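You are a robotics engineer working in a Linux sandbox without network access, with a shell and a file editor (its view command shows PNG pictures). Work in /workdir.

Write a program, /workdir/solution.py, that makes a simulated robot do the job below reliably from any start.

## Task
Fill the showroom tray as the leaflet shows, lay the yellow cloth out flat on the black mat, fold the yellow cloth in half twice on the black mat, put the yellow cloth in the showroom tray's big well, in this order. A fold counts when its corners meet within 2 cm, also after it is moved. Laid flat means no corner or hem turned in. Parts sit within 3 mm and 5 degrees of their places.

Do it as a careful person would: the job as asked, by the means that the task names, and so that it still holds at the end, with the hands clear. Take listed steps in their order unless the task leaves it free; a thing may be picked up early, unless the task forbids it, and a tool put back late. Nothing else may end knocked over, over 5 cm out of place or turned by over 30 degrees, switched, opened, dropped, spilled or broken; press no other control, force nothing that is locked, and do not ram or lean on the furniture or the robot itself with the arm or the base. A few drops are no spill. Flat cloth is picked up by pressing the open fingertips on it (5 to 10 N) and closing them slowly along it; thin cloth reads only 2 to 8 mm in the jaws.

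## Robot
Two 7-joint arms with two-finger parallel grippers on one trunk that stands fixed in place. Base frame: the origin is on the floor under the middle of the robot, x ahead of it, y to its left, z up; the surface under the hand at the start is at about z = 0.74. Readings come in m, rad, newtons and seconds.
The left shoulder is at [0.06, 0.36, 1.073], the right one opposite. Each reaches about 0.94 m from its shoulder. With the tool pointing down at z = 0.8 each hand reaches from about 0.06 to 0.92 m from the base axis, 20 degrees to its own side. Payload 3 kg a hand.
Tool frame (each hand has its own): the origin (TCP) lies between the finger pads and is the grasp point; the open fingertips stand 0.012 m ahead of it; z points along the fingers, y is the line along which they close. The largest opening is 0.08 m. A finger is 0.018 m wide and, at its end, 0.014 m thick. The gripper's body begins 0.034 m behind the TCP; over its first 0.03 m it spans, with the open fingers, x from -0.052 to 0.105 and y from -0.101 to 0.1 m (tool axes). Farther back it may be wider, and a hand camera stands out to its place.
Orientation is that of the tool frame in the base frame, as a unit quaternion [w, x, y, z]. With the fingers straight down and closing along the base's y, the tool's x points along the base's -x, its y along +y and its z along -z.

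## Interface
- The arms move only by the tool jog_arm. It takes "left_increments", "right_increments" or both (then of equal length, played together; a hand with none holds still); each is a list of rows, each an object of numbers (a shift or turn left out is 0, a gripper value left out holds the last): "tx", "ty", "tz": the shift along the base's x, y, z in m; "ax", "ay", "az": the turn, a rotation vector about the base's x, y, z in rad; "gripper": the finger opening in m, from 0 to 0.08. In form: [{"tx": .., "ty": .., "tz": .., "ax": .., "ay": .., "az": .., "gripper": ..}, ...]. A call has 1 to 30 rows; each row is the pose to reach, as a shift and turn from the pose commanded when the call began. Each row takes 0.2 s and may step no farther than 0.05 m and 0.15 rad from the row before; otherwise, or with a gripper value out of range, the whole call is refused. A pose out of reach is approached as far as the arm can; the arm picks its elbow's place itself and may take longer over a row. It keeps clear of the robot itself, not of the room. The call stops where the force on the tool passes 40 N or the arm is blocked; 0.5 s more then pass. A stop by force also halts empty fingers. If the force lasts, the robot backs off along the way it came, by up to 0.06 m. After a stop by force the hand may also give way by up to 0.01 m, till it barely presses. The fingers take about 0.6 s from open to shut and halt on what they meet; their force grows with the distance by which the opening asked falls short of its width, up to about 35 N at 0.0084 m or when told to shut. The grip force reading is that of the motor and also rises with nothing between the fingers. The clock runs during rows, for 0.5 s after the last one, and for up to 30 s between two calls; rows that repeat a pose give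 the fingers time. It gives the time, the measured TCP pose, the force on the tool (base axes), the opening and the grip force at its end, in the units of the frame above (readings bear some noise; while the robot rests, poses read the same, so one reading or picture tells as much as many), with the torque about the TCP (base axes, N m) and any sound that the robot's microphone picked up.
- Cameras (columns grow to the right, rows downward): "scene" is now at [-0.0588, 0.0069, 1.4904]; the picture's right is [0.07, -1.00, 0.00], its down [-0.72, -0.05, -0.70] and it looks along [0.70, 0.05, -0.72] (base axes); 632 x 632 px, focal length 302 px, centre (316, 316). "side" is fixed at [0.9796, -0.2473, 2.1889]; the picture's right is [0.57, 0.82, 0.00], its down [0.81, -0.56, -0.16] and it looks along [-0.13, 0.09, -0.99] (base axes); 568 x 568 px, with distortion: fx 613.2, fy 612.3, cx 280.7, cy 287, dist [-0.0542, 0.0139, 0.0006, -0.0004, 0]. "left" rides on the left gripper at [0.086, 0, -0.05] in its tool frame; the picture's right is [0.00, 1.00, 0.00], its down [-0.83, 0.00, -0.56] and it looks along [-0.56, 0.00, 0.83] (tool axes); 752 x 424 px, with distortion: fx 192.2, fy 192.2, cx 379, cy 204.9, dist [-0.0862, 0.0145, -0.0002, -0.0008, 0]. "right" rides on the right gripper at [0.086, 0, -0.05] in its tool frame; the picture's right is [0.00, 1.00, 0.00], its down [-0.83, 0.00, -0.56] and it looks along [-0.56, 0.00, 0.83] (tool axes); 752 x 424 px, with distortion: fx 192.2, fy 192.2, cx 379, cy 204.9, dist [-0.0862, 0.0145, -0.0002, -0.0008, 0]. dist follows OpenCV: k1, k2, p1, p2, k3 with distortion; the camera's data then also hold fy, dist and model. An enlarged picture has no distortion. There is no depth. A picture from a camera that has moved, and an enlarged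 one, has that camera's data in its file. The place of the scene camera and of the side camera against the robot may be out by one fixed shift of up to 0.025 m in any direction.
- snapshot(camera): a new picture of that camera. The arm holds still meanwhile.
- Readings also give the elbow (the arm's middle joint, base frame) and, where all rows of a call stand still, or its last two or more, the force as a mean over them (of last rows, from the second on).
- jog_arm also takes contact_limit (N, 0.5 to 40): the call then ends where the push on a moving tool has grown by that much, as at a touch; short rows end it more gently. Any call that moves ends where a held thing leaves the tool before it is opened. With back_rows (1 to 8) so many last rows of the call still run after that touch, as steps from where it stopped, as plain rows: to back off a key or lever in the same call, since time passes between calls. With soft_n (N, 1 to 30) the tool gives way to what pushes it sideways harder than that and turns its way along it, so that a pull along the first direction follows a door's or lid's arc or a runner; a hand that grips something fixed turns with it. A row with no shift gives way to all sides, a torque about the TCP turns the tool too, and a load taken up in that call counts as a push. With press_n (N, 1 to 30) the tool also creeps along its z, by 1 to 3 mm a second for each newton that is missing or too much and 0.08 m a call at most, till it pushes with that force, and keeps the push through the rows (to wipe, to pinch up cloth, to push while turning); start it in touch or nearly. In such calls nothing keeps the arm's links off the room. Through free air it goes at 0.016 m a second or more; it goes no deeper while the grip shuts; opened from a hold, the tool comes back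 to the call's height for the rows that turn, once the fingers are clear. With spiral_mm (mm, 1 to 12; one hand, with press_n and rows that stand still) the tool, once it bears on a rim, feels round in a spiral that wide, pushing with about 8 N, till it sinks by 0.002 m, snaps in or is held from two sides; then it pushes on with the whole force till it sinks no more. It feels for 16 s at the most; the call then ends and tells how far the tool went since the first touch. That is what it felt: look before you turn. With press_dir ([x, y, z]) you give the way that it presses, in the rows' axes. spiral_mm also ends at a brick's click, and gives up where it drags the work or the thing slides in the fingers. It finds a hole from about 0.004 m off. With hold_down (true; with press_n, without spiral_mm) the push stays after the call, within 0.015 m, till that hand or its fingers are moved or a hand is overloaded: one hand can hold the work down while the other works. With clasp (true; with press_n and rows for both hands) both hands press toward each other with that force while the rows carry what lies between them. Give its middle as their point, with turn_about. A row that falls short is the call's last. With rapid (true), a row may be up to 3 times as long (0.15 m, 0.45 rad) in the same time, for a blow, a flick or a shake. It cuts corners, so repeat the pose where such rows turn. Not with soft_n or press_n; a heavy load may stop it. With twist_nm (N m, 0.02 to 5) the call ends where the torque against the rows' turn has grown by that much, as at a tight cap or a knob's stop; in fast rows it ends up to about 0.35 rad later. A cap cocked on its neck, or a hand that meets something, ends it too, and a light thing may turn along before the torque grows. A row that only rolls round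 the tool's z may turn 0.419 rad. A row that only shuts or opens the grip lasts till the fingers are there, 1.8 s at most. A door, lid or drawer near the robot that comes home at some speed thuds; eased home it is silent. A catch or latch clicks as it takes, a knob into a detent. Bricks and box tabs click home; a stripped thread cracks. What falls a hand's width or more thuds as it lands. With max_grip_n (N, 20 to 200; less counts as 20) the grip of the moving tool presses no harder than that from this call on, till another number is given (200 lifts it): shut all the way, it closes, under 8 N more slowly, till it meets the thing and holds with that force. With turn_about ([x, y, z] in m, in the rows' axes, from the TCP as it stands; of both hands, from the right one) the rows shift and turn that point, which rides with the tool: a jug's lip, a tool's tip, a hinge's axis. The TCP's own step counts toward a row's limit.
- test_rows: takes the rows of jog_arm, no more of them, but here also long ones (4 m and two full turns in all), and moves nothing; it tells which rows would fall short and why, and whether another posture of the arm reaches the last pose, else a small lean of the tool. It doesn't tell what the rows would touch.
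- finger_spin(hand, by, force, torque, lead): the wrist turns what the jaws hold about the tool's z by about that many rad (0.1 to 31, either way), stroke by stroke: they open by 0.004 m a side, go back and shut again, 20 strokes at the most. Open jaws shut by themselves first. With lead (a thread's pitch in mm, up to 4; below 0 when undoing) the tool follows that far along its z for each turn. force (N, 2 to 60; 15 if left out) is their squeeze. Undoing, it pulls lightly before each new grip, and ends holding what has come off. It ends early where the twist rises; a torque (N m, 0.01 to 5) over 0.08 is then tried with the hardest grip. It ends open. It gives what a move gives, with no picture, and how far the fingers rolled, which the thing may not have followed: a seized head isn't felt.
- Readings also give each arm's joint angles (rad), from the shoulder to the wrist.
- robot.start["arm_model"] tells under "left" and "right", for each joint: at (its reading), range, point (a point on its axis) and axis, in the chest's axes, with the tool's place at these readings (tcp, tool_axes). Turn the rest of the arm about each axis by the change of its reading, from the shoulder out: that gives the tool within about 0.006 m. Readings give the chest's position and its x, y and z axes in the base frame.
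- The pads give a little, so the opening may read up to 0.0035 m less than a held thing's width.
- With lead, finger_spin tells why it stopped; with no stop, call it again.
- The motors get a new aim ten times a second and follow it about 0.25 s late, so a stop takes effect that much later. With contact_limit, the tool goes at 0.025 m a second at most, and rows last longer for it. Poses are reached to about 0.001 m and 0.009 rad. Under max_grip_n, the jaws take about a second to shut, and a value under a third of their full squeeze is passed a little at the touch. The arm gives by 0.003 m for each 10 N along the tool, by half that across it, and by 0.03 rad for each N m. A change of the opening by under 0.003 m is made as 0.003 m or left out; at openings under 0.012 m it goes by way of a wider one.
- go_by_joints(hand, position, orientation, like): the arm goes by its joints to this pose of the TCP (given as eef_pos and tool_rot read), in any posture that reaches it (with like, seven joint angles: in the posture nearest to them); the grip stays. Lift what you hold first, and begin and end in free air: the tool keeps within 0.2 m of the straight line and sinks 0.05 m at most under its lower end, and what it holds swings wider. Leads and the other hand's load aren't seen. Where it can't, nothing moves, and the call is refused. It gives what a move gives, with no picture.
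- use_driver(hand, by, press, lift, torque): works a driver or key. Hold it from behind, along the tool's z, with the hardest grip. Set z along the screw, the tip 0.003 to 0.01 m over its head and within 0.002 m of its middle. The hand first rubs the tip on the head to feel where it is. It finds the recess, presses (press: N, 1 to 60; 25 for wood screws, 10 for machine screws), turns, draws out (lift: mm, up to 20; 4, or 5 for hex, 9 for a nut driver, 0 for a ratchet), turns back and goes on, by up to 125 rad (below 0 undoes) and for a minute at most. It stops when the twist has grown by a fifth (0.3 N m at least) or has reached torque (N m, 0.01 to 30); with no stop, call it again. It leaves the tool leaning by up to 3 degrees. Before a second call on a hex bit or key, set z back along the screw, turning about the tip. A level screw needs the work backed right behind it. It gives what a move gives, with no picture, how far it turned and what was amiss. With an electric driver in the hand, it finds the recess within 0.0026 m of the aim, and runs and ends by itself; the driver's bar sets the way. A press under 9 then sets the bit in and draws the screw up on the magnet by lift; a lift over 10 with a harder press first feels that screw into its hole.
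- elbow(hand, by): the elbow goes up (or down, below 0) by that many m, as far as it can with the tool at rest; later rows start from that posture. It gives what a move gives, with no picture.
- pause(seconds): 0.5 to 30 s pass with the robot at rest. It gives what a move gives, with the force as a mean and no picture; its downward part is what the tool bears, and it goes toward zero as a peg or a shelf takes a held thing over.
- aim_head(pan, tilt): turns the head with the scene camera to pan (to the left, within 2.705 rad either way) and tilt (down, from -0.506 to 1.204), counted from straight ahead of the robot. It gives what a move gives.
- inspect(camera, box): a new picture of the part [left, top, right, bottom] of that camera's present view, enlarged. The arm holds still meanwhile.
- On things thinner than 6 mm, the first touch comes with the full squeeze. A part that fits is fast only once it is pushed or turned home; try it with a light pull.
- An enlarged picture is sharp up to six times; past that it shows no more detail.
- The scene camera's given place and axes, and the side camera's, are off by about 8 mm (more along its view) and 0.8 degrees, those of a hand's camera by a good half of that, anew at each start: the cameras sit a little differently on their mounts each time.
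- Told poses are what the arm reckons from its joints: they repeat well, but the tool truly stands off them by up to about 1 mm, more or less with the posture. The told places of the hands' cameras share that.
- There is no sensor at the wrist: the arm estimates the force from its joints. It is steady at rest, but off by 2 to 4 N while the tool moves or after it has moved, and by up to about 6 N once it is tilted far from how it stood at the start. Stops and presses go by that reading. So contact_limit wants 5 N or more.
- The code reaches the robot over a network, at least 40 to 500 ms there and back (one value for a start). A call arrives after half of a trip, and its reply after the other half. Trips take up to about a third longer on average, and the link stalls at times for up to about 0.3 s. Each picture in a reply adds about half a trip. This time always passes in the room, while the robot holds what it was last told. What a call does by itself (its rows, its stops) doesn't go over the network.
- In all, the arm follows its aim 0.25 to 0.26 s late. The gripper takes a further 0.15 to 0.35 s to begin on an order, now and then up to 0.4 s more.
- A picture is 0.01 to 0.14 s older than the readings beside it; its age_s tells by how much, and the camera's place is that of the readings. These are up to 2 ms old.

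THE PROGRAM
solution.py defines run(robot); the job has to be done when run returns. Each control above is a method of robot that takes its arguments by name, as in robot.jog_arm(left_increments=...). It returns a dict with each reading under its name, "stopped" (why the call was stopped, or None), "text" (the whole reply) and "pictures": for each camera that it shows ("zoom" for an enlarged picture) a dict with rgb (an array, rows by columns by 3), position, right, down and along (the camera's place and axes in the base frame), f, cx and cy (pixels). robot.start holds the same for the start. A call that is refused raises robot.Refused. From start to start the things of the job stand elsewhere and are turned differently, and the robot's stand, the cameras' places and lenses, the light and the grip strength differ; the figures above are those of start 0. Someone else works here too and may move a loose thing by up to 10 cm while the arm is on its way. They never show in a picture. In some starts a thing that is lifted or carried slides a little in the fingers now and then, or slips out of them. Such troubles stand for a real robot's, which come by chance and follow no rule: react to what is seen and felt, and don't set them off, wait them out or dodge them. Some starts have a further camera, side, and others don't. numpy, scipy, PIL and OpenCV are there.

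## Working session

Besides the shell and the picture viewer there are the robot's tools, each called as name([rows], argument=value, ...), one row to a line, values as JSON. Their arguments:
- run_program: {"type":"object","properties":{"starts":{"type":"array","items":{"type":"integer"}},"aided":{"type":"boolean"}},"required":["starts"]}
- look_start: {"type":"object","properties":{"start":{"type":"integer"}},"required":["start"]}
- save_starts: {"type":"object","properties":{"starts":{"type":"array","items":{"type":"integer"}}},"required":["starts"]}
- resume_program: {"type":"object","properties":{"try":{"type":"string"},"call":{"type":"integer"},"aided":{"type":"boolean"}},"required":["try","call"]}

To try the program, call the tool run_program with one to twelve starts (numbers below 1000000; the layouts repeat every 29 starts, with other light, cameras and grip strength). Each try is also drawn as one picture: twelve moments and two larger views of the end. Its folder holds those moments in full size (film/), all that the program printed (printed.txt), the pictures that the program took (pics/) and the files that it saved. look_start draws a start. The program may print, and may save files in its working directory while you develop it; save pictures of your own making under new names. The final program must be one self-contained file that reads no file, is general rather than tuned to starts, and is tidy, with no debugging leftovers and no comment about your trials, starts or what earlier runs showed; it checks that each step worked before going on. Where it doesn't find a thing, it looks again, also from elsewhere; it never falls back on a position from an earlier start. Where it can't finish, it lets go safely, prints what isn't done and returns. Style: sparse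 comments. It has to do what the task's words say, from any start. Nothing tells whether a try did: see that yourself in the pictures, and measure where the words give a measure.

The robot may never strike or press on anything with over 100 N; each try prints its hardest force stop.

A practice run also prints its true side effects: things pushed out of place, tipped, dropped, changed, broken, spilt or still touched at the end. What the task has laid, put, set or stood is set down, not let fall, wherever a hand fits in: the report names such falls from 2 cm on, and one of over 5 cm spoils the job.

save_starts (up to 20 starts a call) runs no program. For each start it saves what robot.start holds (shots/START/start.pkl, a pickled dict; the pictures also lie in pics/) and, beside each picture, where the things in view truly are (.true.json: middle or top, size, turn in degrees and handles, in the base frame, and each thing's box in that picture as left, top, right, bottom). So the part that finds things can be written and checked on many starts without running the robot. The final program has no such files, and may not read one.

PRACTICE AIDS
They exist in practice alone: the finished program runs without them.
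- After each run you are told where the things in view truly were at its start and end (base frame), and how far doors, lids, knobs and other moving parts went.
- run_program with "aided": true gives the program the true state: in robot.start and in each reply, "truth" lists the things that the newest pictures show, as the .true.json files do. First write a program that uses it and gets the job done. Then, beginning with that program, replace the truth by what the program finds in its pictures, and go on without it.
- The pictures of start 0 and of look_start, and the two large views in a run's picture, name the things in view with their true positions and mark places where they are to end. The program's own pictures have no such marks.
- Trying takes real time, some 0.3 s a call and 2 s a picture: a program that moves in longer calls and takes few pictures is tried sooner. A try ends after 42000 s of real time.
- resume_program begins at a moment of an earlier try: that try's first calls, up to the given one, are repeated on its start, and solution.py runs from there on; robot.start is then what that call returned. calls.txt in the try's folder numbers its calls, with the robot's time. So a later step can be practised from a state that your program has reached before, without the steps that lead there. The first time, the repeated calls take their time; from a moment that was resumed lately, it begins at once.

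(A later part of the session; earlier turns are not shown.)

View /workdir/tmp/m1.png

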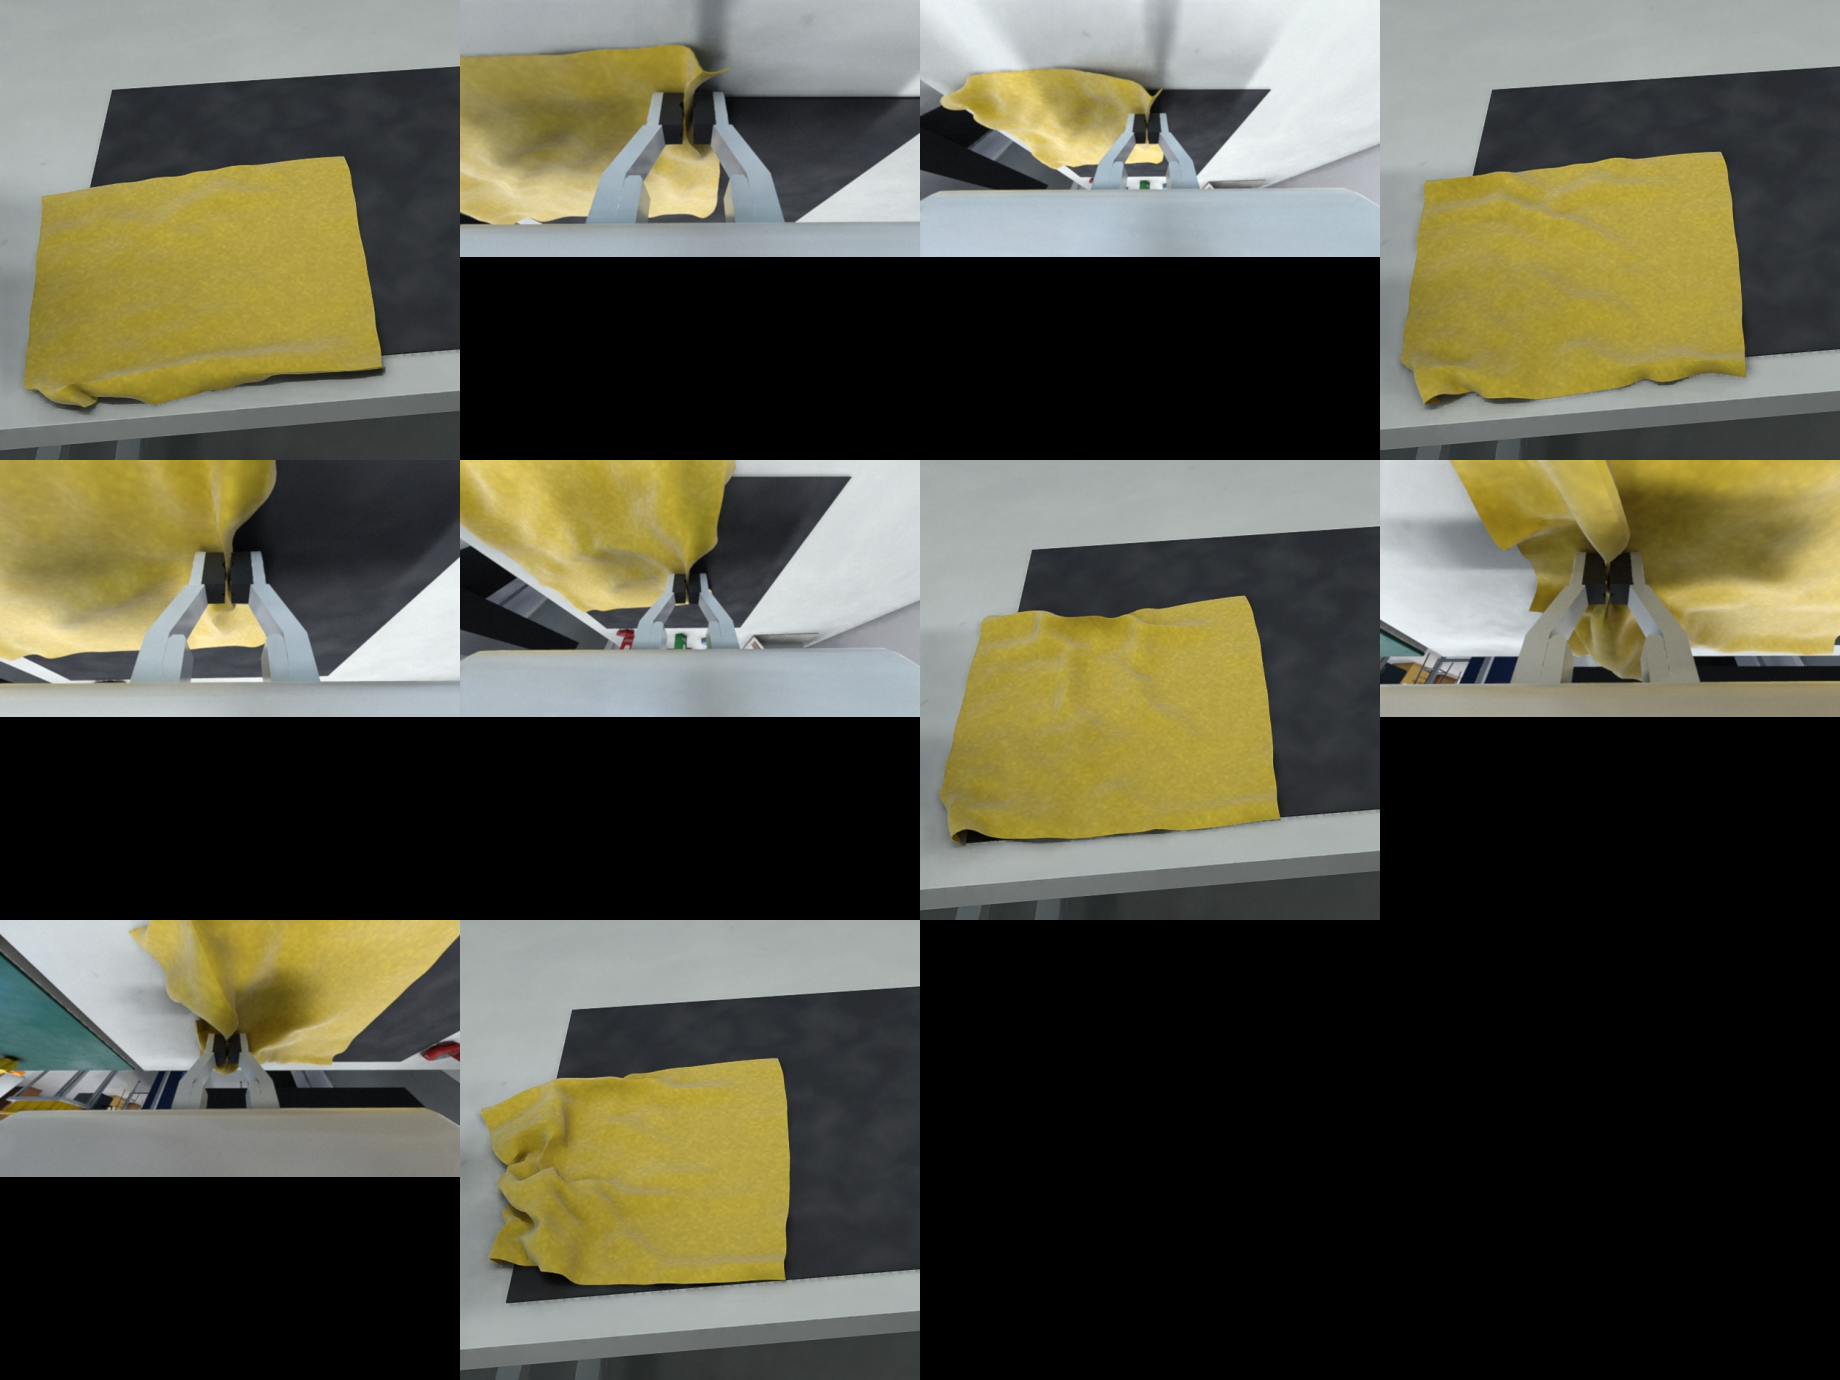

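```bash
cd /workdir; ls; cat src/a_core.py
```

```text
dev
pics
runs
shots
solution.py
src
start0
tmp
"""Fill the showroom tray, lay the cloth flat, fold it twice and put it in the big well."""
import itertools
import math

import cv2
import numpy as np
from scipy import ndimage, optimize
from scipy.spatial.transform import Rotation

UP = np.array([0.0, 0.0, 1.0])
TIP = 0.012


class Trouble(Exception):
    """A step failed and could not be made good."""


def norm(v):
    return float(np.linalg.norm(v))


def unit(v):
    return np.asarray(v, float) / max(norm(v), 1e-12)


def wrap(a, period=2 * math.pi):
    return (a + period / 2) % period - period / 2


def heading(v):
    return math.atan2(v[1], v[0])


def along(a):
    return np.array([math.cos(a), math.sin(a)])


def perp(v):
    return np.array([-v[1], v[0]])


def at(xy, z):
    return np.array([xy[0], xy[1], z], float)


def rot_z(a):
    c, s = math.cos(a), math.sin(a)
    return np.array([[c, -s, 0], [s, c, 0], [0, 0, 1.0]])


def rot_vec(v):
    return cv2.Rodrigues(np.asarray(v, float))[0]


def tool_rot(angles):
    """Yaw of the camera side, pitch of the fingers toward that side, roll along the jaws."""
    yaw, pitch, roll = angles
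    cp, sp, cr, sr = math.cos(pitch), math.sin(pitch), math.cos(roll), math.sin(roll)
    return rot_z(yaw) @ np.array([[cp, 0, -sp], [0, 1, 0], [sp, 0, cp]]) @ \
        np.array([[1, 0, 0], [0, -cr, sr], [0, -sr, -cr]])


def tool_angles(rot, near_yaw):
    yaw = math.atan2(rot[1, 0], rot[0, 0])
    return np.array([near_yaw + wrap(yaw - near_yaw), math.asin(np.clip(rot[2, 0], -1, 1)),
                     math.atan2(-rot[2, 1], -rot[2, 2])])


# ---------------------------------------------------------------- arms

class Arm:
    def __init__(self, rig, name):
        self.rig, self.name = rig, name
        self.side = 1 if name == 'left' else -1
        model = rig.robot.start['arm_model'][name]
        points = np.array(model['point'])
        self.shoulder = points[0] + rig.robot.start['chest position']
        self.stretch = norm(points[3] - points[0]) + norm(points[4] - points[3])
        tool_z = np.array(model['tool_axes'])[:, 2]
        hand = np.array(model['tcp']) - points[5]
        self.hand_length = abs(float(hand @ tool_z))
        self.hand_offset = math.sqrt(hand @ hand - self.hand_length ** 2)
        self.angles = np.array([self.side * math.pi, 0, 0])
        self.opening = 0.08
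        self.mount = np.zeros(6)

    def read(self, key):
        return self.rig.last[f'{self.name}_{key}']

    @property
    def pos(self):
        return np.array(self.read('eef_pos'))

    @property
    def rot(self):
        w, x, y, z = self.read('tool_rot')
        return Rotation.from_quat([x, y, z, w]).as_matrix()

    @property
    def width(self):
        return self.read('grip_width')

    def azimuth(self, p):
        return heading(np.asarray(p)[:2] - self.shoulder[:2])

    def wrist(self, p, rot):
        back = p - self.hand_length * rot[:, 2]
        out = back - self.shoulder
        return back - self.hand_offset * unit(out - (out @ rot[:, 2]) * rot[:, 2])

    def slack(self, p, angles):
        """Reach to spare at this pose, in m."""
        return self.stretch - norm(self.wrist(np.asarray(p, float), tool_rot(angles)) - self.shoulder)

    def yaw_for(self, p, yaw):
        """That yaw, unwrapped into the wrist's range, or None in its dead zone."""
        turn = (self.side * (yaw - self.azimuth(p)) + 0.35) % (2 * math.pi) - 0.35
        return self.azimuth(p) + self.side * turn if turn < 5.0 else None

    def settle(self, p, angles):
        """Go to a pose in free air by the joints, into the plain elbow-up posture."""
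        azimuth = self.azimuth(p)
        x, y, z, w = Rotation.from_matrix(tool_rot(angles)).as_quat()
        like = [-self.side * azimuth, 0.6, 0, 1.6, 0, 1.0, self.side * (angles[0] - azimuth) - math.pi]
        reply = self.rig.robot.go_by_joints(hand=self.name, position=[float(v) for v in p],
                                            orientation=[w, x, y, z], like=[float(v) for v in like])
        self.angles = np.array(angles, float)
        self.rig.note(reply)

    def go(self, *stops, **options):
        return self.rig.go({self: list(stops)}, **options)

    def grip(self, opening, rows=3, **options):
        self.opening = opening
        return self.rig.jog({self: [{'gripper': opening}] * rows}, **options)


class Rig:
    def __init__(self, robot):
        self.robot = robot
        self.last = robot.start
        self.left, self.right = Arm(self, 'left'), Arm(self, 'right')
        self.arms = (self.left, self.right)
        self.note(robot.start)

    def note(self, reply):
        self.last = reply
        for arm in self.arms:
            arm.angles = tool_angles(arm.rot, arm.angles[0])
        return reply

    def other(self, arm):
        return self.left if arm is self.right else self.right

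    def jog(self, rows, **options):
        return self.note(self.robot.jog_arm(**{f'{a.name}_increments': r for a, r in rows.items()}, **options))

    def pause(self, seconds):
        self.note(self.robot.pause(seconds=seconds))

    def go(self, stops, speed=0.22, opening=None, **options):
        """Move each arm through its stops (position, angles), in step with the other."""
        path = {arm: [np.r_[arm.pos, arm.angles]] for arm in stops}
        for leg in zip(*stops.values()):
            ends = {arm: np.r_[p, path[arm][-1][3:] if a is None else a] for arm, (p, a) in zip(stops, leg)}
            count = max(1, *(math.ceil(max(norm((e - path[arm][-1])[:3]) / (0.2 * speed),
                                           float(np.abs((e - path[arm][-1])[3:]).sum()) / 0.135))
                             for arm, e in ends.items()))
            for arm, end in ends.items():
                path[arm] += list(np.linspace(path[arm][-1], end, count + 1)[1:])
        total = len(next(iter(path.values()))) - 1
        done = 0
        while done < total:
            count = min(30, total - done)
            while any(abs(path[a][done + k][3] - path[a][done][3]) > 2.6 for a in path for k in range(count + 1)):
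                count -= 1
            rows = {arm: self.rows(arm, path[arm][done:done + count + 1], opening) for arm in path}
            reply = self.jog(rows, **options)
            if reply['stopped']:
                break
            done += count
        return self.last

    @staticmethod
    def rows(arm, poses, opening):
        p0, r0 = arm.pos, arm.rot
        shift_lag = poses[0][:3] - p0
        turn_lag = Rotation.from_matrix(tool_rot(poses[0][3:]) @ r0.T).as_rotvec()
        if opening is not None:
            arm.opening = opening
        rows = []
        for k, pose in enumerate(poses[1:], 1):
            caught = min(1.0, k * 0.004 / max(norm(shift_lag), 1e-9), k * 0.01 / max(norm(turn_lag), 1e-9))
            shift = pose[:3] - p0 - (1 - caught) * shift_lag
            turn = Rotation.from_matrix(tool_rot(pose[3:]) @ r0.T @ rot_vec((caught - 1) * turn_lag)).as_rotvec()
            row = dict(zip(('tx', 'ty', 'tz', 'ax', 'ay', 'az'), map(float, np.r_[shift, turn])))
            if opening is not None:
                row['gripper'] = float(opening)
            rows.append(row)
        return rows


# ---------------------------------------------------------------- cameras

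class View:
    """One picture with its camera's place; a hand camera's is corrected by the arm's mount error."""

    def __init__(self, data, arm=None):
        self.rgb, self.arm = data['rgb'], arm
        self.told_pos = np.array(data['position'], float)
        u, _, vt = np.linalg.svd(np.array([data['right'], data['down'], data['along']], float).T)
        self.told_rot = u @ vt
        self.focal = np.array([data['f'], data.get('fy', data['f'])])
        self.centre = np.array([data['cx'], data['cy']]) - 0.5
        self.dist = np.array(data['dist'], float) if 'dist' in data else None
        self.size = np.array(self.rgb.shape[1::-1])
        self.tcp = arm.pos if arm else None
        self.tool = arm.rot if arm else None
        self.width = arm.width if arm else None

    def pose(self, mount=None):
        if self.arm is None:
            return self.told_pos, self.told_rot
        mount = self.arm.mount if mount is None else mount
        return self.told_pos + self.told_rot @ mount[:3], self.told_rot @ rot_vec(mount[3:])

    def project(self, points, mount=None):
        pos, rot = self.pose(mount)
        q = (np.asarray(points, float) - pos) @ rot
        xy = q[..., :2] / np.maximum(q[..., 2:], 1e-3)
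        if self.dist is not None:
            k1, k2, p1, p2, k3 = self.dist
            x, y = xy[..., 0], xy[..., 1]
            r2 = x * x + y * y
            k = 1 + r2 * (k1 + r2 * (k2 + r2 * k3))
            xy = np.stack([x * k + 2 * p1 * x * y + p2 * (r2 + 2 * x * x),
                           y * k + p1 * (r2 + 2 * y * y) + 2 * p2 * x * y], -1)
        return xy * self.focal + self.centre

    def rays(self, pixels):
        pixels = np.asarray(pixels, float)
        xy = ((pixels - self.centre) / self.focal).reshape(-1, 1, 2)
        if self.dist is not None:
            xy = cv2.undistortPointsIter(xy, np.eye(3), self.dist, None, None,
                                         (cv2.TERM_CRITERIA_COUNT, 30, 0))
        return (np.c_[xy.reshape(-1, 2), np.ones(len(xy))] @ self.pose()[1].T).reshape(*pixels.shape[:-1], 3)

    def on_plane(self, pixels, z):
        pos, rays = self.pose()[0], self.rays(pixels)
        return pos + rays * (z - pos[2]) / rays[..., 2:]

    def sees(self, pixels, margin=0):
        return np.all((pixels >= margin) & (pixels <= self.size - 1 - margin), -1)


class Eyes:
    def __init__(self, rig):
        self.rig = rig
        self.whole = {name: View(data, self.arm(name)) for name, data in rig.robot.start['pictures'].items()
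                      if name != 'zoom'}

    def arm(self, camera):
        return {'left': self.rig.left, 'right': self.rig.right}.get(camera)

    def snap(self, camera):
        reply = self.rig.robot.snapshot(camera=camera)
        self.whole[camera] = View(reply['pictures'][camera], self.arm(camera))
        return self.whole[camera]

    def expected(self, camera):
        """The last whole view of that camera, moved to where the camera is now."""
        view, arm = View.__new__(View), self.arm(camera)
        vars(view).update(vars(self.whole.get(camera) or self.snap(camera)))
        if arm:
            turn = arm.rot @ view.tool.T
            view.told_pos, view.told_rot = arm.pos + turn @ (view.told_pos - view.tcp), turn @ view.told_rot
            view.tcp, view.tool, view.width = arm.pos, arm.rot, arm.width
        return view

    def zoom(self, camera, points):
        """An enlarged picture that holds these points."""
        view = self.expected(camera)
        pixels = view.project(np.reshape(points, (-1, 3)))
        half = np.maximum(np.ptp(pixels, axis=0) / 2, view.size / 14)
        middle = np.clip((pixels.max(0) + pixels.min(0)) / 2, view.size / 14, view.size * 13 / 14)
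        box = np.r_[np.maximum(middle - half, 0), np.minimum(middle + half, view.size)]
        reply = self.rig.robot.inspect(camera=camera, box=[int(v) for v in box])
        return View(reply['pictures']['zoom'], self.arm(camera))


def cube(centre, half):
    return np.asarray(centre) + np.array(list(itertools.product((-1, 1), repeat=3))) * half
```

```bash
cd /workdir; cat dev/dbg.py dev/exp.py dev/e8.py dev/last.sh dev/truth.py dev/mont.py; ls runs shots; cat tmp/summ.txt | head -60
```

```text
# ---- practice helpers
import pickle
def truth(reply, name):
    return [t for t in reply.get('truth', []) if name in t['name']]
def say(tag, arm):
    print(tag, arm.rig.last['time_s'], arm.pos, np.round(arm.angles, 2), 'F', arm.read('ft_force'), 'w', arm.width, arm.rig.last['stopped'])
class Spy:
    """Keeps the newest truth."""
    def __init__(s, robot):
        s._r = robot; s.cloth = None; s.things = []
        s._see(robot.start)
    def _see(s, r):
        if isinstance(r, dict) and r.get('truth') and r.get('pictures'):
            s.things = r['truth']
            c = truth(r, 'cloth')
            if c: s.cloth = c[0]
    def __getattr__(s, k):
        v = getattr(s._r, k)
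        if k in ('start', 'Refused'): return v
        def f(**kw):
            r = v(**kw); s._see(r)
            if k in ('jog_arm', 'go_by_joints', 'elbow'):
                ex = [l for l in r['text'].split('\n') if not l.startswith(('left_', 'right_', 'time_s', 'chest', 'head pan', 'left joints allow', 'right joints allow'))]
                if ex: print('   [%s]' % r['time_s'], ' | '.join(ex)[:400])
            return r
        return f
    def own(s): return np.array(s.cloth['own_corners'])
    def tell(s, tag): print(tag, s.cloth['own_corners'], s.cloth['lies_open'], s.cloth['top_z'])

MAT = 0.742
def joints(arm): print('  q', arm.name, arm.rig.last[arm.name + '_joint angles'])
def pick_yaw(arm, xy, yaw, near=None):
    y = [arm.yaw_for(xy, yaw + k * math.pi) for k in (0, 1)]
    return min((v for v in y if v is not None), key=lambda v: abs(v - (arm.angles[0] if near is None else near)))
def pinch(arm, xy, yaw, w=0.06, pitch=0.0, roll=0.0, n=12, force=7, near=None, end=0.0):
    a = (pick_yaw(arm, xy, yaw, near), pitch, roll)
    arm.go((at(xy, max(0.82, min(arm.pos[2], 0.9))), a), (at(xy, 0.78), a), opening=w)
    arm.go((at(xy, MAT + TIP + 0.004), a), speed=0.06)
    arm.rig.jog({arm: [{}] * 4}, press_n=force)
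    t = arm.rig.last['time_s']; z = arm.pos[2]
    arm.rig.jog({arm: [{'gripper': float(v)} for v in np.linspace(w, end, n + 1)[1:]] + [{}] * 2}, press_n=force)
    print('pinch', arm.name, 'w0', w, 'n', n, 'F', force, '->', arm.width, 'z', z, arm.pos[2], 'took %.1f' % (arm.rig.last['time_s'] - t))
    return arm.width > 0.0008

def drag(arm, a, b, yaw, w=0.0, force=5):
    ang = (pick_yaw(arm, a, yaw), 0, 0)
    arm.go((at(a, 0.83), ang), (at(a, 0.775), ang), opening=w)
    arm.go((at(a, MAT + TIP + 0.004), ang), speed=0.06)
    arm.rig.jog({arm: [{}] * 4}, press_n=force)
    arm.go((at(b, arm.pos[2]), None), speed=0.04, press_n=force); say('dragged', arm)
    arm.go((at(b, 0.83), None))

def run(robot):
    robot = Spy(robot)
    rig = Rig(robot); eyes = Eyes(rig); L, R = rig.left, rig.right
    L.angles[0] = 1.57; R.angles[0] = -1.57; rig.note(rig.last)
    box = cube([0.71, 0.15, 0.75], [0.16, 0.17, 0.02])
    def look(tag):
        eyes.zoom('scene', box); robot.tell(tag)
    drag(L, [0.635, 0.24], [0.56, 0.3], -0.75)
    L.go(([0.68, 0.45, 0.9], None)); look('drag')
    o = robot.own()
    far = unit((o[3] - o[0])[:2]); inn = -perp(far) if perp(far)[0] > 0 else perp(far)
    for s, inset, w, roll in ((0.04, 0.005, 0.06, 0), (0.11, 0.02, 0.07, 0), (0.2, 0.045, 0.06, 0)):
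        o = robot.own()
        g = o[0][:2] + far * s + inn * inset
        if s > 0.15: g = o[0][:2] * 0.5 + o[1][:2] * 0.5 + far * inset
        pinch(L, g, math.pi / 2 if s < 0.15 else math.pi, w, n=10, roll=roll, near=1.5)
        eyes.zoom('left', cube(L.pos, 0.04))
        p = L.pos
        L.go((p + [0, 0, 0.04], None)); eyes.zoom('left', cube(L.pos, 0.05)); robot.tell('up')
        L.go((p + [0, 0, 0.004], None)); L.grip(w)
        L.go((p + [0, 0, 0.1], None), ([0.68, 0.45, 0.9], None)); look('after')
#!/bin/bash
# montage of the program's zoomed pictures of the n-th last run
cd /workdir; R=$(ls -d runs/* | tail -${1:-1} | head -1); echo $R; date
python3 dev/mont.py tmp/m1.png ${2:-4} ${3:-400} $(ls $R/pics/*zoom.png | grep -v /000_ | tail -n +${4:-1})
import json,glob,numpy as np
def things(s):
    th={}
    for f in glob.glob(f'/workdir/shots/{s%29}/pics/*.true.json'):
        for t in json.load(open(f))['things']:
            th[(t['name'],tuple(t.get('centre',t.get('top'))))]=t
    return list(th.values())
import sys,cv2,numpy as np
def mont(files,out,cols,w,crop=None):
    ims=[]
    for f in files:
        im=cv2.imread(f) if isinstance(f,str) else f
        if crop: im=im[crop[1]:crop[3],crop[0]:crop[2]]
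        h=int(im.shape[0]*w/im.shape[1]); ims.append(cv2.resize(im,(w,h),interpolation=cv2.INTER_AREA if w<im.shape[1] else cv2.INTER_CUBIC))
    H=max(i.shape[0] for i in ims)
    rows=(len(ims)+cols-1)//cols
    M=np.zeros((rows*H,cols*w,3),np.uint8)
    for k,i in enumerate(ims):
        M[k//cols*H:k//cols*H+i.shape[0],k%cols*w:k%cols*w+w]=i
    cv2.imwrite(out,M)
if __name__=='__main__':
    mont(sys.argv[4:],sys.argv[1],int(sys.argv[2]),int(sys.argv[3]))
runs:
003_start0
004_start0
005_start0
006_start16
006_start24
007_start24
008_start24
009_start24
010_start24
011_start24
012_start24
013_start24

shots:
0
1
10
11
12
13
14
15
16
17
18
19
2
20
21
22
23
24
25
26
27
28
3
4
5
6
7
8
9
== 0 ['scene', 'right', 'left', 'side'] [0.6404, 0.2072, 1.0306] [0.6182, -0.2409, 1.0823] [0.0, -0.0001, 1.0731] [('scene', (632, 632, 3), 301.9), ('right', (424, 752, 3), 192.2), ('left', (424, 752, 3), 192.2), ('side', (568, 568, 3), 613.2)]
   black mat (0.73, 0.24, 0.742) [0.36, 0.36] -90.0 None  
   green strap pack (0.697, 0.03, 0.772) [0.038, 0.022, 0.064] -19.0 0  
   green watch head (0.747, -0.205, 0.745) [0.033, 0.039, 0.011] -100.0 0  
   orange strap pack (0.785, -0.127, 0.772) [0.038, 0.022, 0.064] -156.0 0  
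   orange watch head (0.568, -0.189, 0.745) [0.033, 0.039, 0.011] -154.0 0  
   purple strap pack (0.719, -0.044, 0.772) [0.038, 0.022, 0.064] -171.0 0  
   purple watch head (0.725, -0.14, 0.745) [0.033, 0.039, 0.011] -1.0 0  
   red strap pack (0.787, -0.056, 0.772) [0.038, 0.022, 0.064] -68.0 0  
   red watch head (0.561, -0.063, 0.745) [0.033, 0.039, 0.011] 131.0 0  
   round watch charger (0.634, -0.016, 0.746) [0.034, 0.034, 0.013] -162.0 0  
   round watch charger (0.663, -0.105, 0.746) [0.034, 0.034, 0.013] -9.0 0  
   round watch charger (0.812, 0.021, 0.746) [0.034, 0.034, 0.013] 145.0 0  
   round watch charger (0.862, -0.05, 0.746) [0.034, 0.034, 0.013] 97.0 0  
   showroom tray's big well (0.638, -0.335, 0.748) [0.174, 0.17] -90.0 None  
   small cleaner bottle (0.645, -0.198, 0.78) [0.028, 0.028, 0.08] -129.0 0  
   yellow cloth (0.757, 0.263, 0.759) None None None [[0.731, 0.367, 0.743], [0.724, 0.287, 0.743], [0.747, 0.14, 0.743], [0.69, 0.222, 0.756]] 0.25
== 1 ['scene', 'right', 'left', 'side'] [0.4878, 0.2333, 1.0272] [0.5403, -0.2133, 0.9954] [0.0002, -0.0001, 1.0728] [('scene', (632, 632, 3), 309.5), ('right', (424, 752, 3), 192.2), ('left', (424, 752, 3), 192.2), ('side', (568, 568, 3), 711.4)]
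   black mat (0.73, 0.29, 0.742) [0.36, 0.36] -90.0 None  
   green strap pack (0.742, -0.014, 0.772) [0.038, 0.022, 0.064] -132.0 0  
   green watch head (0.709, -0.142, 0.745) [0.033, 0.039, 0.011] -85.0 0  
   orange strap pack (0.863, -0.132, 0.772) [0.038, 0.022, 0.064] 0.0 0  
   orange watch head (0.645, -0.025, 0.745) [0.033, 0.039, 0.011] 94.0 0  
   purple strap pack (0.59, 0.061, 0.772) [0.038, 0.022, 0.064] -162.0 0  
   purple watch head (0.871, -0.069, 0.745) [0.033, 0.039, 0.011] -19.0 0  
   red strap pack (0.539, 0.065, 0.772) [0.038, 0.022, 0.064] -93.0 0  
   red watch head (0.603, -0.156, 0.745) [0.033, 0.039, 0.011] -119.0 0  
   round watch charger (0.561, -0.092, 0.746) [0.034, 0.034, 0.013] 47.0 0  
   round watch charger (0.632, -0.087, 0.746) [0.034, 0.034, 0.013] -157.0 0  
   round watch charger (0.767, 0.049, 0.746) [0.034, 0.034, 0.013] -39.0 0  
   round watch charger (0.832, 0.011, 0.746) [0.034, 0.034, 0.013] 148.0 0  
   showroom tray's big well (0.638, -0.285, 0.748) [0.174, 0.17] -90.0 None  
   small cleaner bottle (0.679, 0.065, 0.78) [0.028, 0.028, 0.08] 163.0 0  
   yellow cloth (0.74, 0.292, 0.757) None None None [[0.699, 0.39, 0.743], [0.716, 0.303, 0.744], [0.758, 0.149, 0.743], [0.662, 0.289, 0.746]] 0.28
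== 2 ['scene', 'right', 'left', 'side'] [0.5693, 0.3086, 1.0842] [0.5438, -0.2428, 1.0882] [0.0001, -0.0002, 1.0729] [('scene', (632, 632, 3), 303.6), ('right', (424, 752, 3), 192.2), ('left', (424, 752, 3), 192.2), ('side', (568, 568, 3), 530.4)]
   black mat (0.78, 0.24, 0.742) [0.36, 0.36] -90.0 None  
   green strap pack (0.827, -0.135, 0.772) [0.038, 0.022, 0.064] -6.0 0  
   green watch head (0.739, -0.189, 0.745) [0.033, 0.039, 0.011] -66.0 0  
   orange strap pack (0.813, -0.076, 0.772) [0.038, 0.022, 0.064] -42.0 0  
   orange watch head (0.587, -0.002, 0.745) [0.033, 0.039, 0.011] 110.0 0  
   purple strap pack (0.698, -0.002, 0.772) [0.038, 0.022, 0.064] 73.0 0  
   purple watch head (0.907, -0.109, 0.745) [0.033, 0.039, 0.011] -22.0 0  
   red strap pack (0.754, -0.027, 0.772) [0.038, 0.022, 0.064] -106.0 0  
   red watch head (0.829, 0.014, 0.745) [0.033, 0.039, 0.011] 110.0 0  
   round watch charger (0.641, -0.091, 0.746) [0.034, 0.034, 0.013] -127.0 0  
   round watch charger (0.646, -0.157, 0.746) [0.034, 0.034, 0.013] -91.0 0  
   round watch charger (0.751, -0.104, 0.746) [0.034, 0.034, 0.013] 109.0 0  
   round watch charger (0.841, -0.205, 0.746) [0.034, 0.034, 0.013] 114.0 0  
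   showroom tray's big well (0.688, -0.335, 0.748) [0.174, 0.17] -90.0 None  
   small cleaner bottle (0.648, 0.009, 0.78) [0.028, 0.028, 0.08] -90.0 0  
   yellow cloth (0.786, 0.245, 0.761) None None None [[0.817, 0.328, 0.743], [0.79, 0.24, 0.743], [0.709, 0.143, 0.743], [0.723, 0.296, 0.744]] 0.28
== 3 ['scene', 'right', 'left', 'side'] [0.5796, 0.1465, 1.0724] [0.5018, -0.3636, 1.0404] [-0.0001, 0.0001, 1.073] [('scene', (632, 632, 3), 287.7), ('right', (424, 752, 3), 192.2), ('left', (424, 752, 3), 192.2), ('side', (568, 568, 3), 479.8)]
   black mat (0.78, 0.14, 0.742) [0.36, 0.36] -90.0 None  
   green strap pack (0.76, -0.129, 0.772) [0.038, 0.022, 0.064] 174.0 0  
   green watch head (0.769, -0.3, 0.745) [0.033, 0.039, 0.011] -76.0 0  
   orange strap pack (0.924, -0.305, 0.772) [0.038, 0.022, 0.064] 92.0 0  
   orange watch head (0.812, -0.18, 0.745) [0.033, 0.039, 0.011] 79.0 0  
   purple strap pack (0.65, -0.225, 0.772) [0.038, 0.022, 0.064] -36.0 0  
   purple watch head (0.878, -0.3, 0.745) [0.033, 0.039, 0.011] -2.0 0  
   red strap pack (0.826, -0.116, 0.772) [0.038, 0.022, 0.064] -77.0 0  
```

View /workdir/start0/pics/000_scene.png

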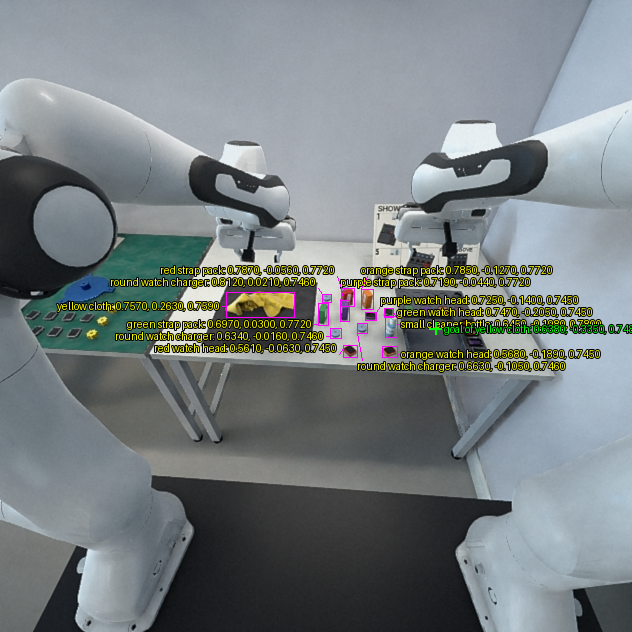

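View /workdir/start0/pics/000_right.png

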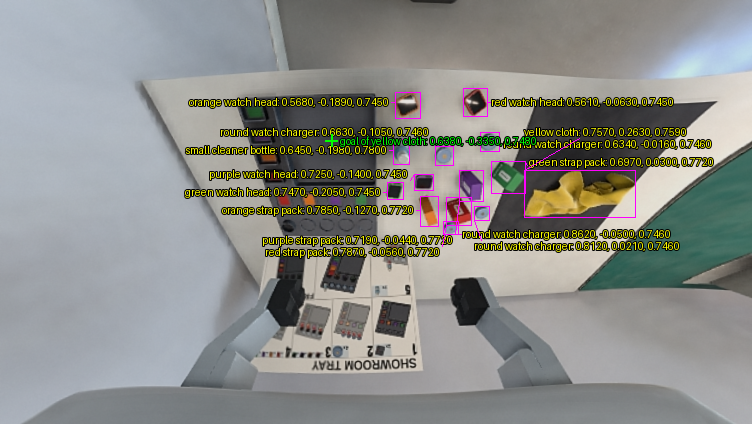

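```bash
cd /workdir; ls pics runs/003_start0 runs/003_start0/pics runs/004_start0/pics runs/005_start0/pics tmp; cat shots/0/pics/000_scene.true.json | head -c 2500; cat runs/003_start0/calls.txt | cut -c1-200
```

```text
pics:

runs/003_start0:
calls.txt
film
film.png
pics
printed.txt
solution.py

runs/003_start0/pics:
000_left.json
000_left.png
000_right.json
000_right.png
000_scene.json
000_scene.png
000_side.json
000_side.png
002_right.json
002_right.png
003_zoom.json
003_zoom.png
005_right.json
005_right.png
006_zoom.json
006_zoom.png
009_right.json
009_right.png
010_zoom.json
010_zoom.png
012_right.json
012_right.png
013_left.json
013_left.png
014_zoom.json
014_zoom.png
015_zoom.json
015_zoom.png
018_scene.json
018_scene.png
019_zoom.json
019_zoom.png
020_zoom.json
020_zoom.png
021_zoom.json
021_zoom.png
022_side.json
022_side.png

runs/004_start0/pics:
000_left.json
000_left.png
000_right.json
000_right.png
000_scene.json
000_scene.png
000_side.json
000_side.png
002_right.json
002_right.png
003_zoom.json
003_zoom.png
004_zoom.json
004_zoom.png
005_zoom.json
005_zoom.png
006_zoom.json
006_zoom.png
007_zoom.json
007_zoom.png
011_right.json
011_right.png
012_zoom.json
012_zoom.png
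014_zoom.json
014_zoom.png
015_zoom.json
015_zoom.png
016_zoom.json
016_zoom.png
017_zoom.json
017_zoom.png
018_zoom.json
018_zoom.png
021_zoom.json
021_zoom.png
022_side.json
022_side.png
023_zoom.json
023_zoom.png
024_zoom.json
024_zoom.png

runs/005_start0/pics:
000_left.json
000_left.png
000_right.json
000_right.png
000_scene.json
000_scene.png
000_side.json
000_side.png
002_left.json
002_left.png
003_zoom.json
003_zoom.png
008_left.json
008_left.png
011_left.json
011_left.png
013_left.json
013_left.png
017_left.json
017_left.png
018_zoom.json
018_zoom.png
021_right.json
021_right.png
022_zoom.json
022_zoom.png

tmp:
m1.png
m2.png
m3.png
summ.txt
{"time_s": 0.0, "things": [{"name": "small cleaner bottle", "centre": [0.645, -0.198, 0.78], "size": [0.028, 0.028, 0.08], "yaw": -129.0, "tilt": 0, "foot_top_z": [0.74, 0.82], "box": [385, 316, 397, 337]}, {"name": "round watch charger", "centre": [0.862, -0.05, 0.746], "size": [0.034, 0.034, 0.013], "yaw": 97.0, "tilt": 0, "foot_top_z": [0.74, 0.753]}, {"name": "green watch head", "centre": [0.747, -0.205, 0.745], "size": [0.033, 0.039, 0.011], "yaw": -100.0, "tilt": 0, "foot_top_z": [0.74, 0.751], "box": [384, 308, 393, 317]}, {"name": "green strap pack", "centre": [0.697, 0.03, 0.772], "size": [0.038, 0.022, 0.064], "yaw": -19.0, "tilt": 0, "foot_top_z": [0.74, 0.804], "box": [318, 303, 328, 325]}, {"name": "round watch charger", "centre": [0.663, -0.105, 0.746], "size": [0.034, 0.034, 0.013], "yaw": -9.0, "tilt": 0, "foot_top_z": [0.74, 0.753], "box": [357, 323, 367, 333]}, {"name": "purple watch head", "centre": [0.725, -0.14, 0.745], "size": [0.033, 0.039, 0.011], "yaw": -1.0, "tilt": 0, "foot_top_z": [0.74, 0.751], "box": [365, 312, 376, 320]}, {"name": "purple strap pack", "centre": [0.719, -0.044, 0.772], "size": [0.038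, 0.022, 0.064], "yaw": -171.0, "tilt": 0, "foot_top_z": [0.74, 0.804], "box": [340, 300, 349, 321]}, {"name": "round watch charger", "centre": [0.812, 0.021, 0.746], "size": [0.034, 0.034, 0.013], "yaw": 145.0, "tilt": 0, "foot_top_z": [0.74, 0.753], "box": [322, 294, 331, 302]}, {"name": "orange watch head", "centre": [0.568, -0.189, 0.745], "size": [0.033, 0.039, 0.011], "yaw": -154.0, "tilt": 0, "foot_top_z": [0.74, 0.751], "box": [382, 346, 397, 357]}, {"name": "orange strap pack", "centre": [0.785, -0.127, 0.772], "size": [0.038, 0.022, 0.064], "yaw": -156.0, "tilt": 0, "foot_top_z": [0.74, 0.804], "box": [361, 289, 373, 309]}, {"name": "round watch charger", "centre": [0.634, -0.016, 0.746], "size": [0.034, 0.034, 0.013], "yaw": -162.0, "tilt": 0, "foot_top_z": [0.74, 0.753], "box": [330, 328, 341, 338]}, {"name": "red watch head", "centre": [0.561, -0.063, 0.745], "size": [0.033, 0.039, 0.011], "yaw": 131.0, "tilt": 0, "foot_top_z": [0.74, 0.751], "box": [343, 345, 357, 357]}, {"name": "red strap pack", "centre": [0.787, -0.056, 0.772], "size": [0.038, 0.022, 0.064], "yaw": -68.0, "tilt": 0, "foot_top_z": [0.74, 0.804], "box": [341, 288, 354, 306]}, {"name": "yellow cloth", "centre": [0.757, 0.263, 0.759], "corners": [[0.731, 0.367, 0.743], [0.71, 0.378, 0.753], [0.747, 0.14, 0.743], [0.825, 0.144, 0.744]], "top_z": 0.806, 1 1.8 s jog_arm
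2 2.0 s snapshot
3 2.3 s inspect
4 4.0 s jog_arm
5 4.2 s snapshot
6 4.5 s inspect
7 7.1 s jog_arm
8 7.3 s snapshot
9 7.6 s inspect
10 10.1 s jog_arm
11 10.2 s snapshot
12 10.6 s snapshot
13 10.8 s inspect
14 11.1 s inspect
15 14.7 s jog_arm
16 14.9 s snapshot
17 15.2 s inspect
18 15.5 s inspect
19 15.8 s inspect
20 16.1 s snapshot
```

```bash
cd /workdir; python3 dev/mont.py tmp/m1.png 3 600 runs/004_start0/pics/{003,004,005,006,007}_zoom.png runs/004_start0/pics/012_zoom.png; python3 dev/mont.py tmp/m2.png 3 600 runs/004_start0/pics/{014,015,016,017,018,021}_zoom.png; for f in runs/004_start0/pics/0{03,12,14,21}_zoom.json; do cat $f; echo; done
```

```text
{"position": [0.8485, -0.3324, 0.9075], "right": [-0.0017, 1.0, -0.0026], "down": [0.4992, 0.0031, 0.8665], "along": [0.8665, 0.0002, -0.4992], "f": 537.4, "cx": 463.7, "cy": 434.4, "age_s": 0.041}
{"position": [0.615, -0.1228, 0.943], "right": [0.0049, 1.0, 0.0001], "down": [0.9578, -0.0047, 0.2875], "along": [0.2875, -0.0012, -0.9578], "f": 1072.1, "cx": 775.9, "cy": -123.7, "age_s": 0.029}
{"position": [0.6149, -0.1228, 0.943], "right": [0.0048, 1.0, 0.0001], "down": [0.9578, -0.0046, 0.2875], "along": [0.2875, -0.0013, -0.9578], "f": 1121.3, "cx": 466.6, "cy": -35.8, "age_s": 0.038}
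{"position": [-0.0588, 0.0069, 1.4904], "right": [0.0652, -0.9979, 0.0], "down": [-0.7158, -0.0468, -0.6968], "along": [0.6953, 0.0454, -0.7173], "f": 1907.8, "cx": 69.5, "cy": 259.1, "age_s": 0.019}
```

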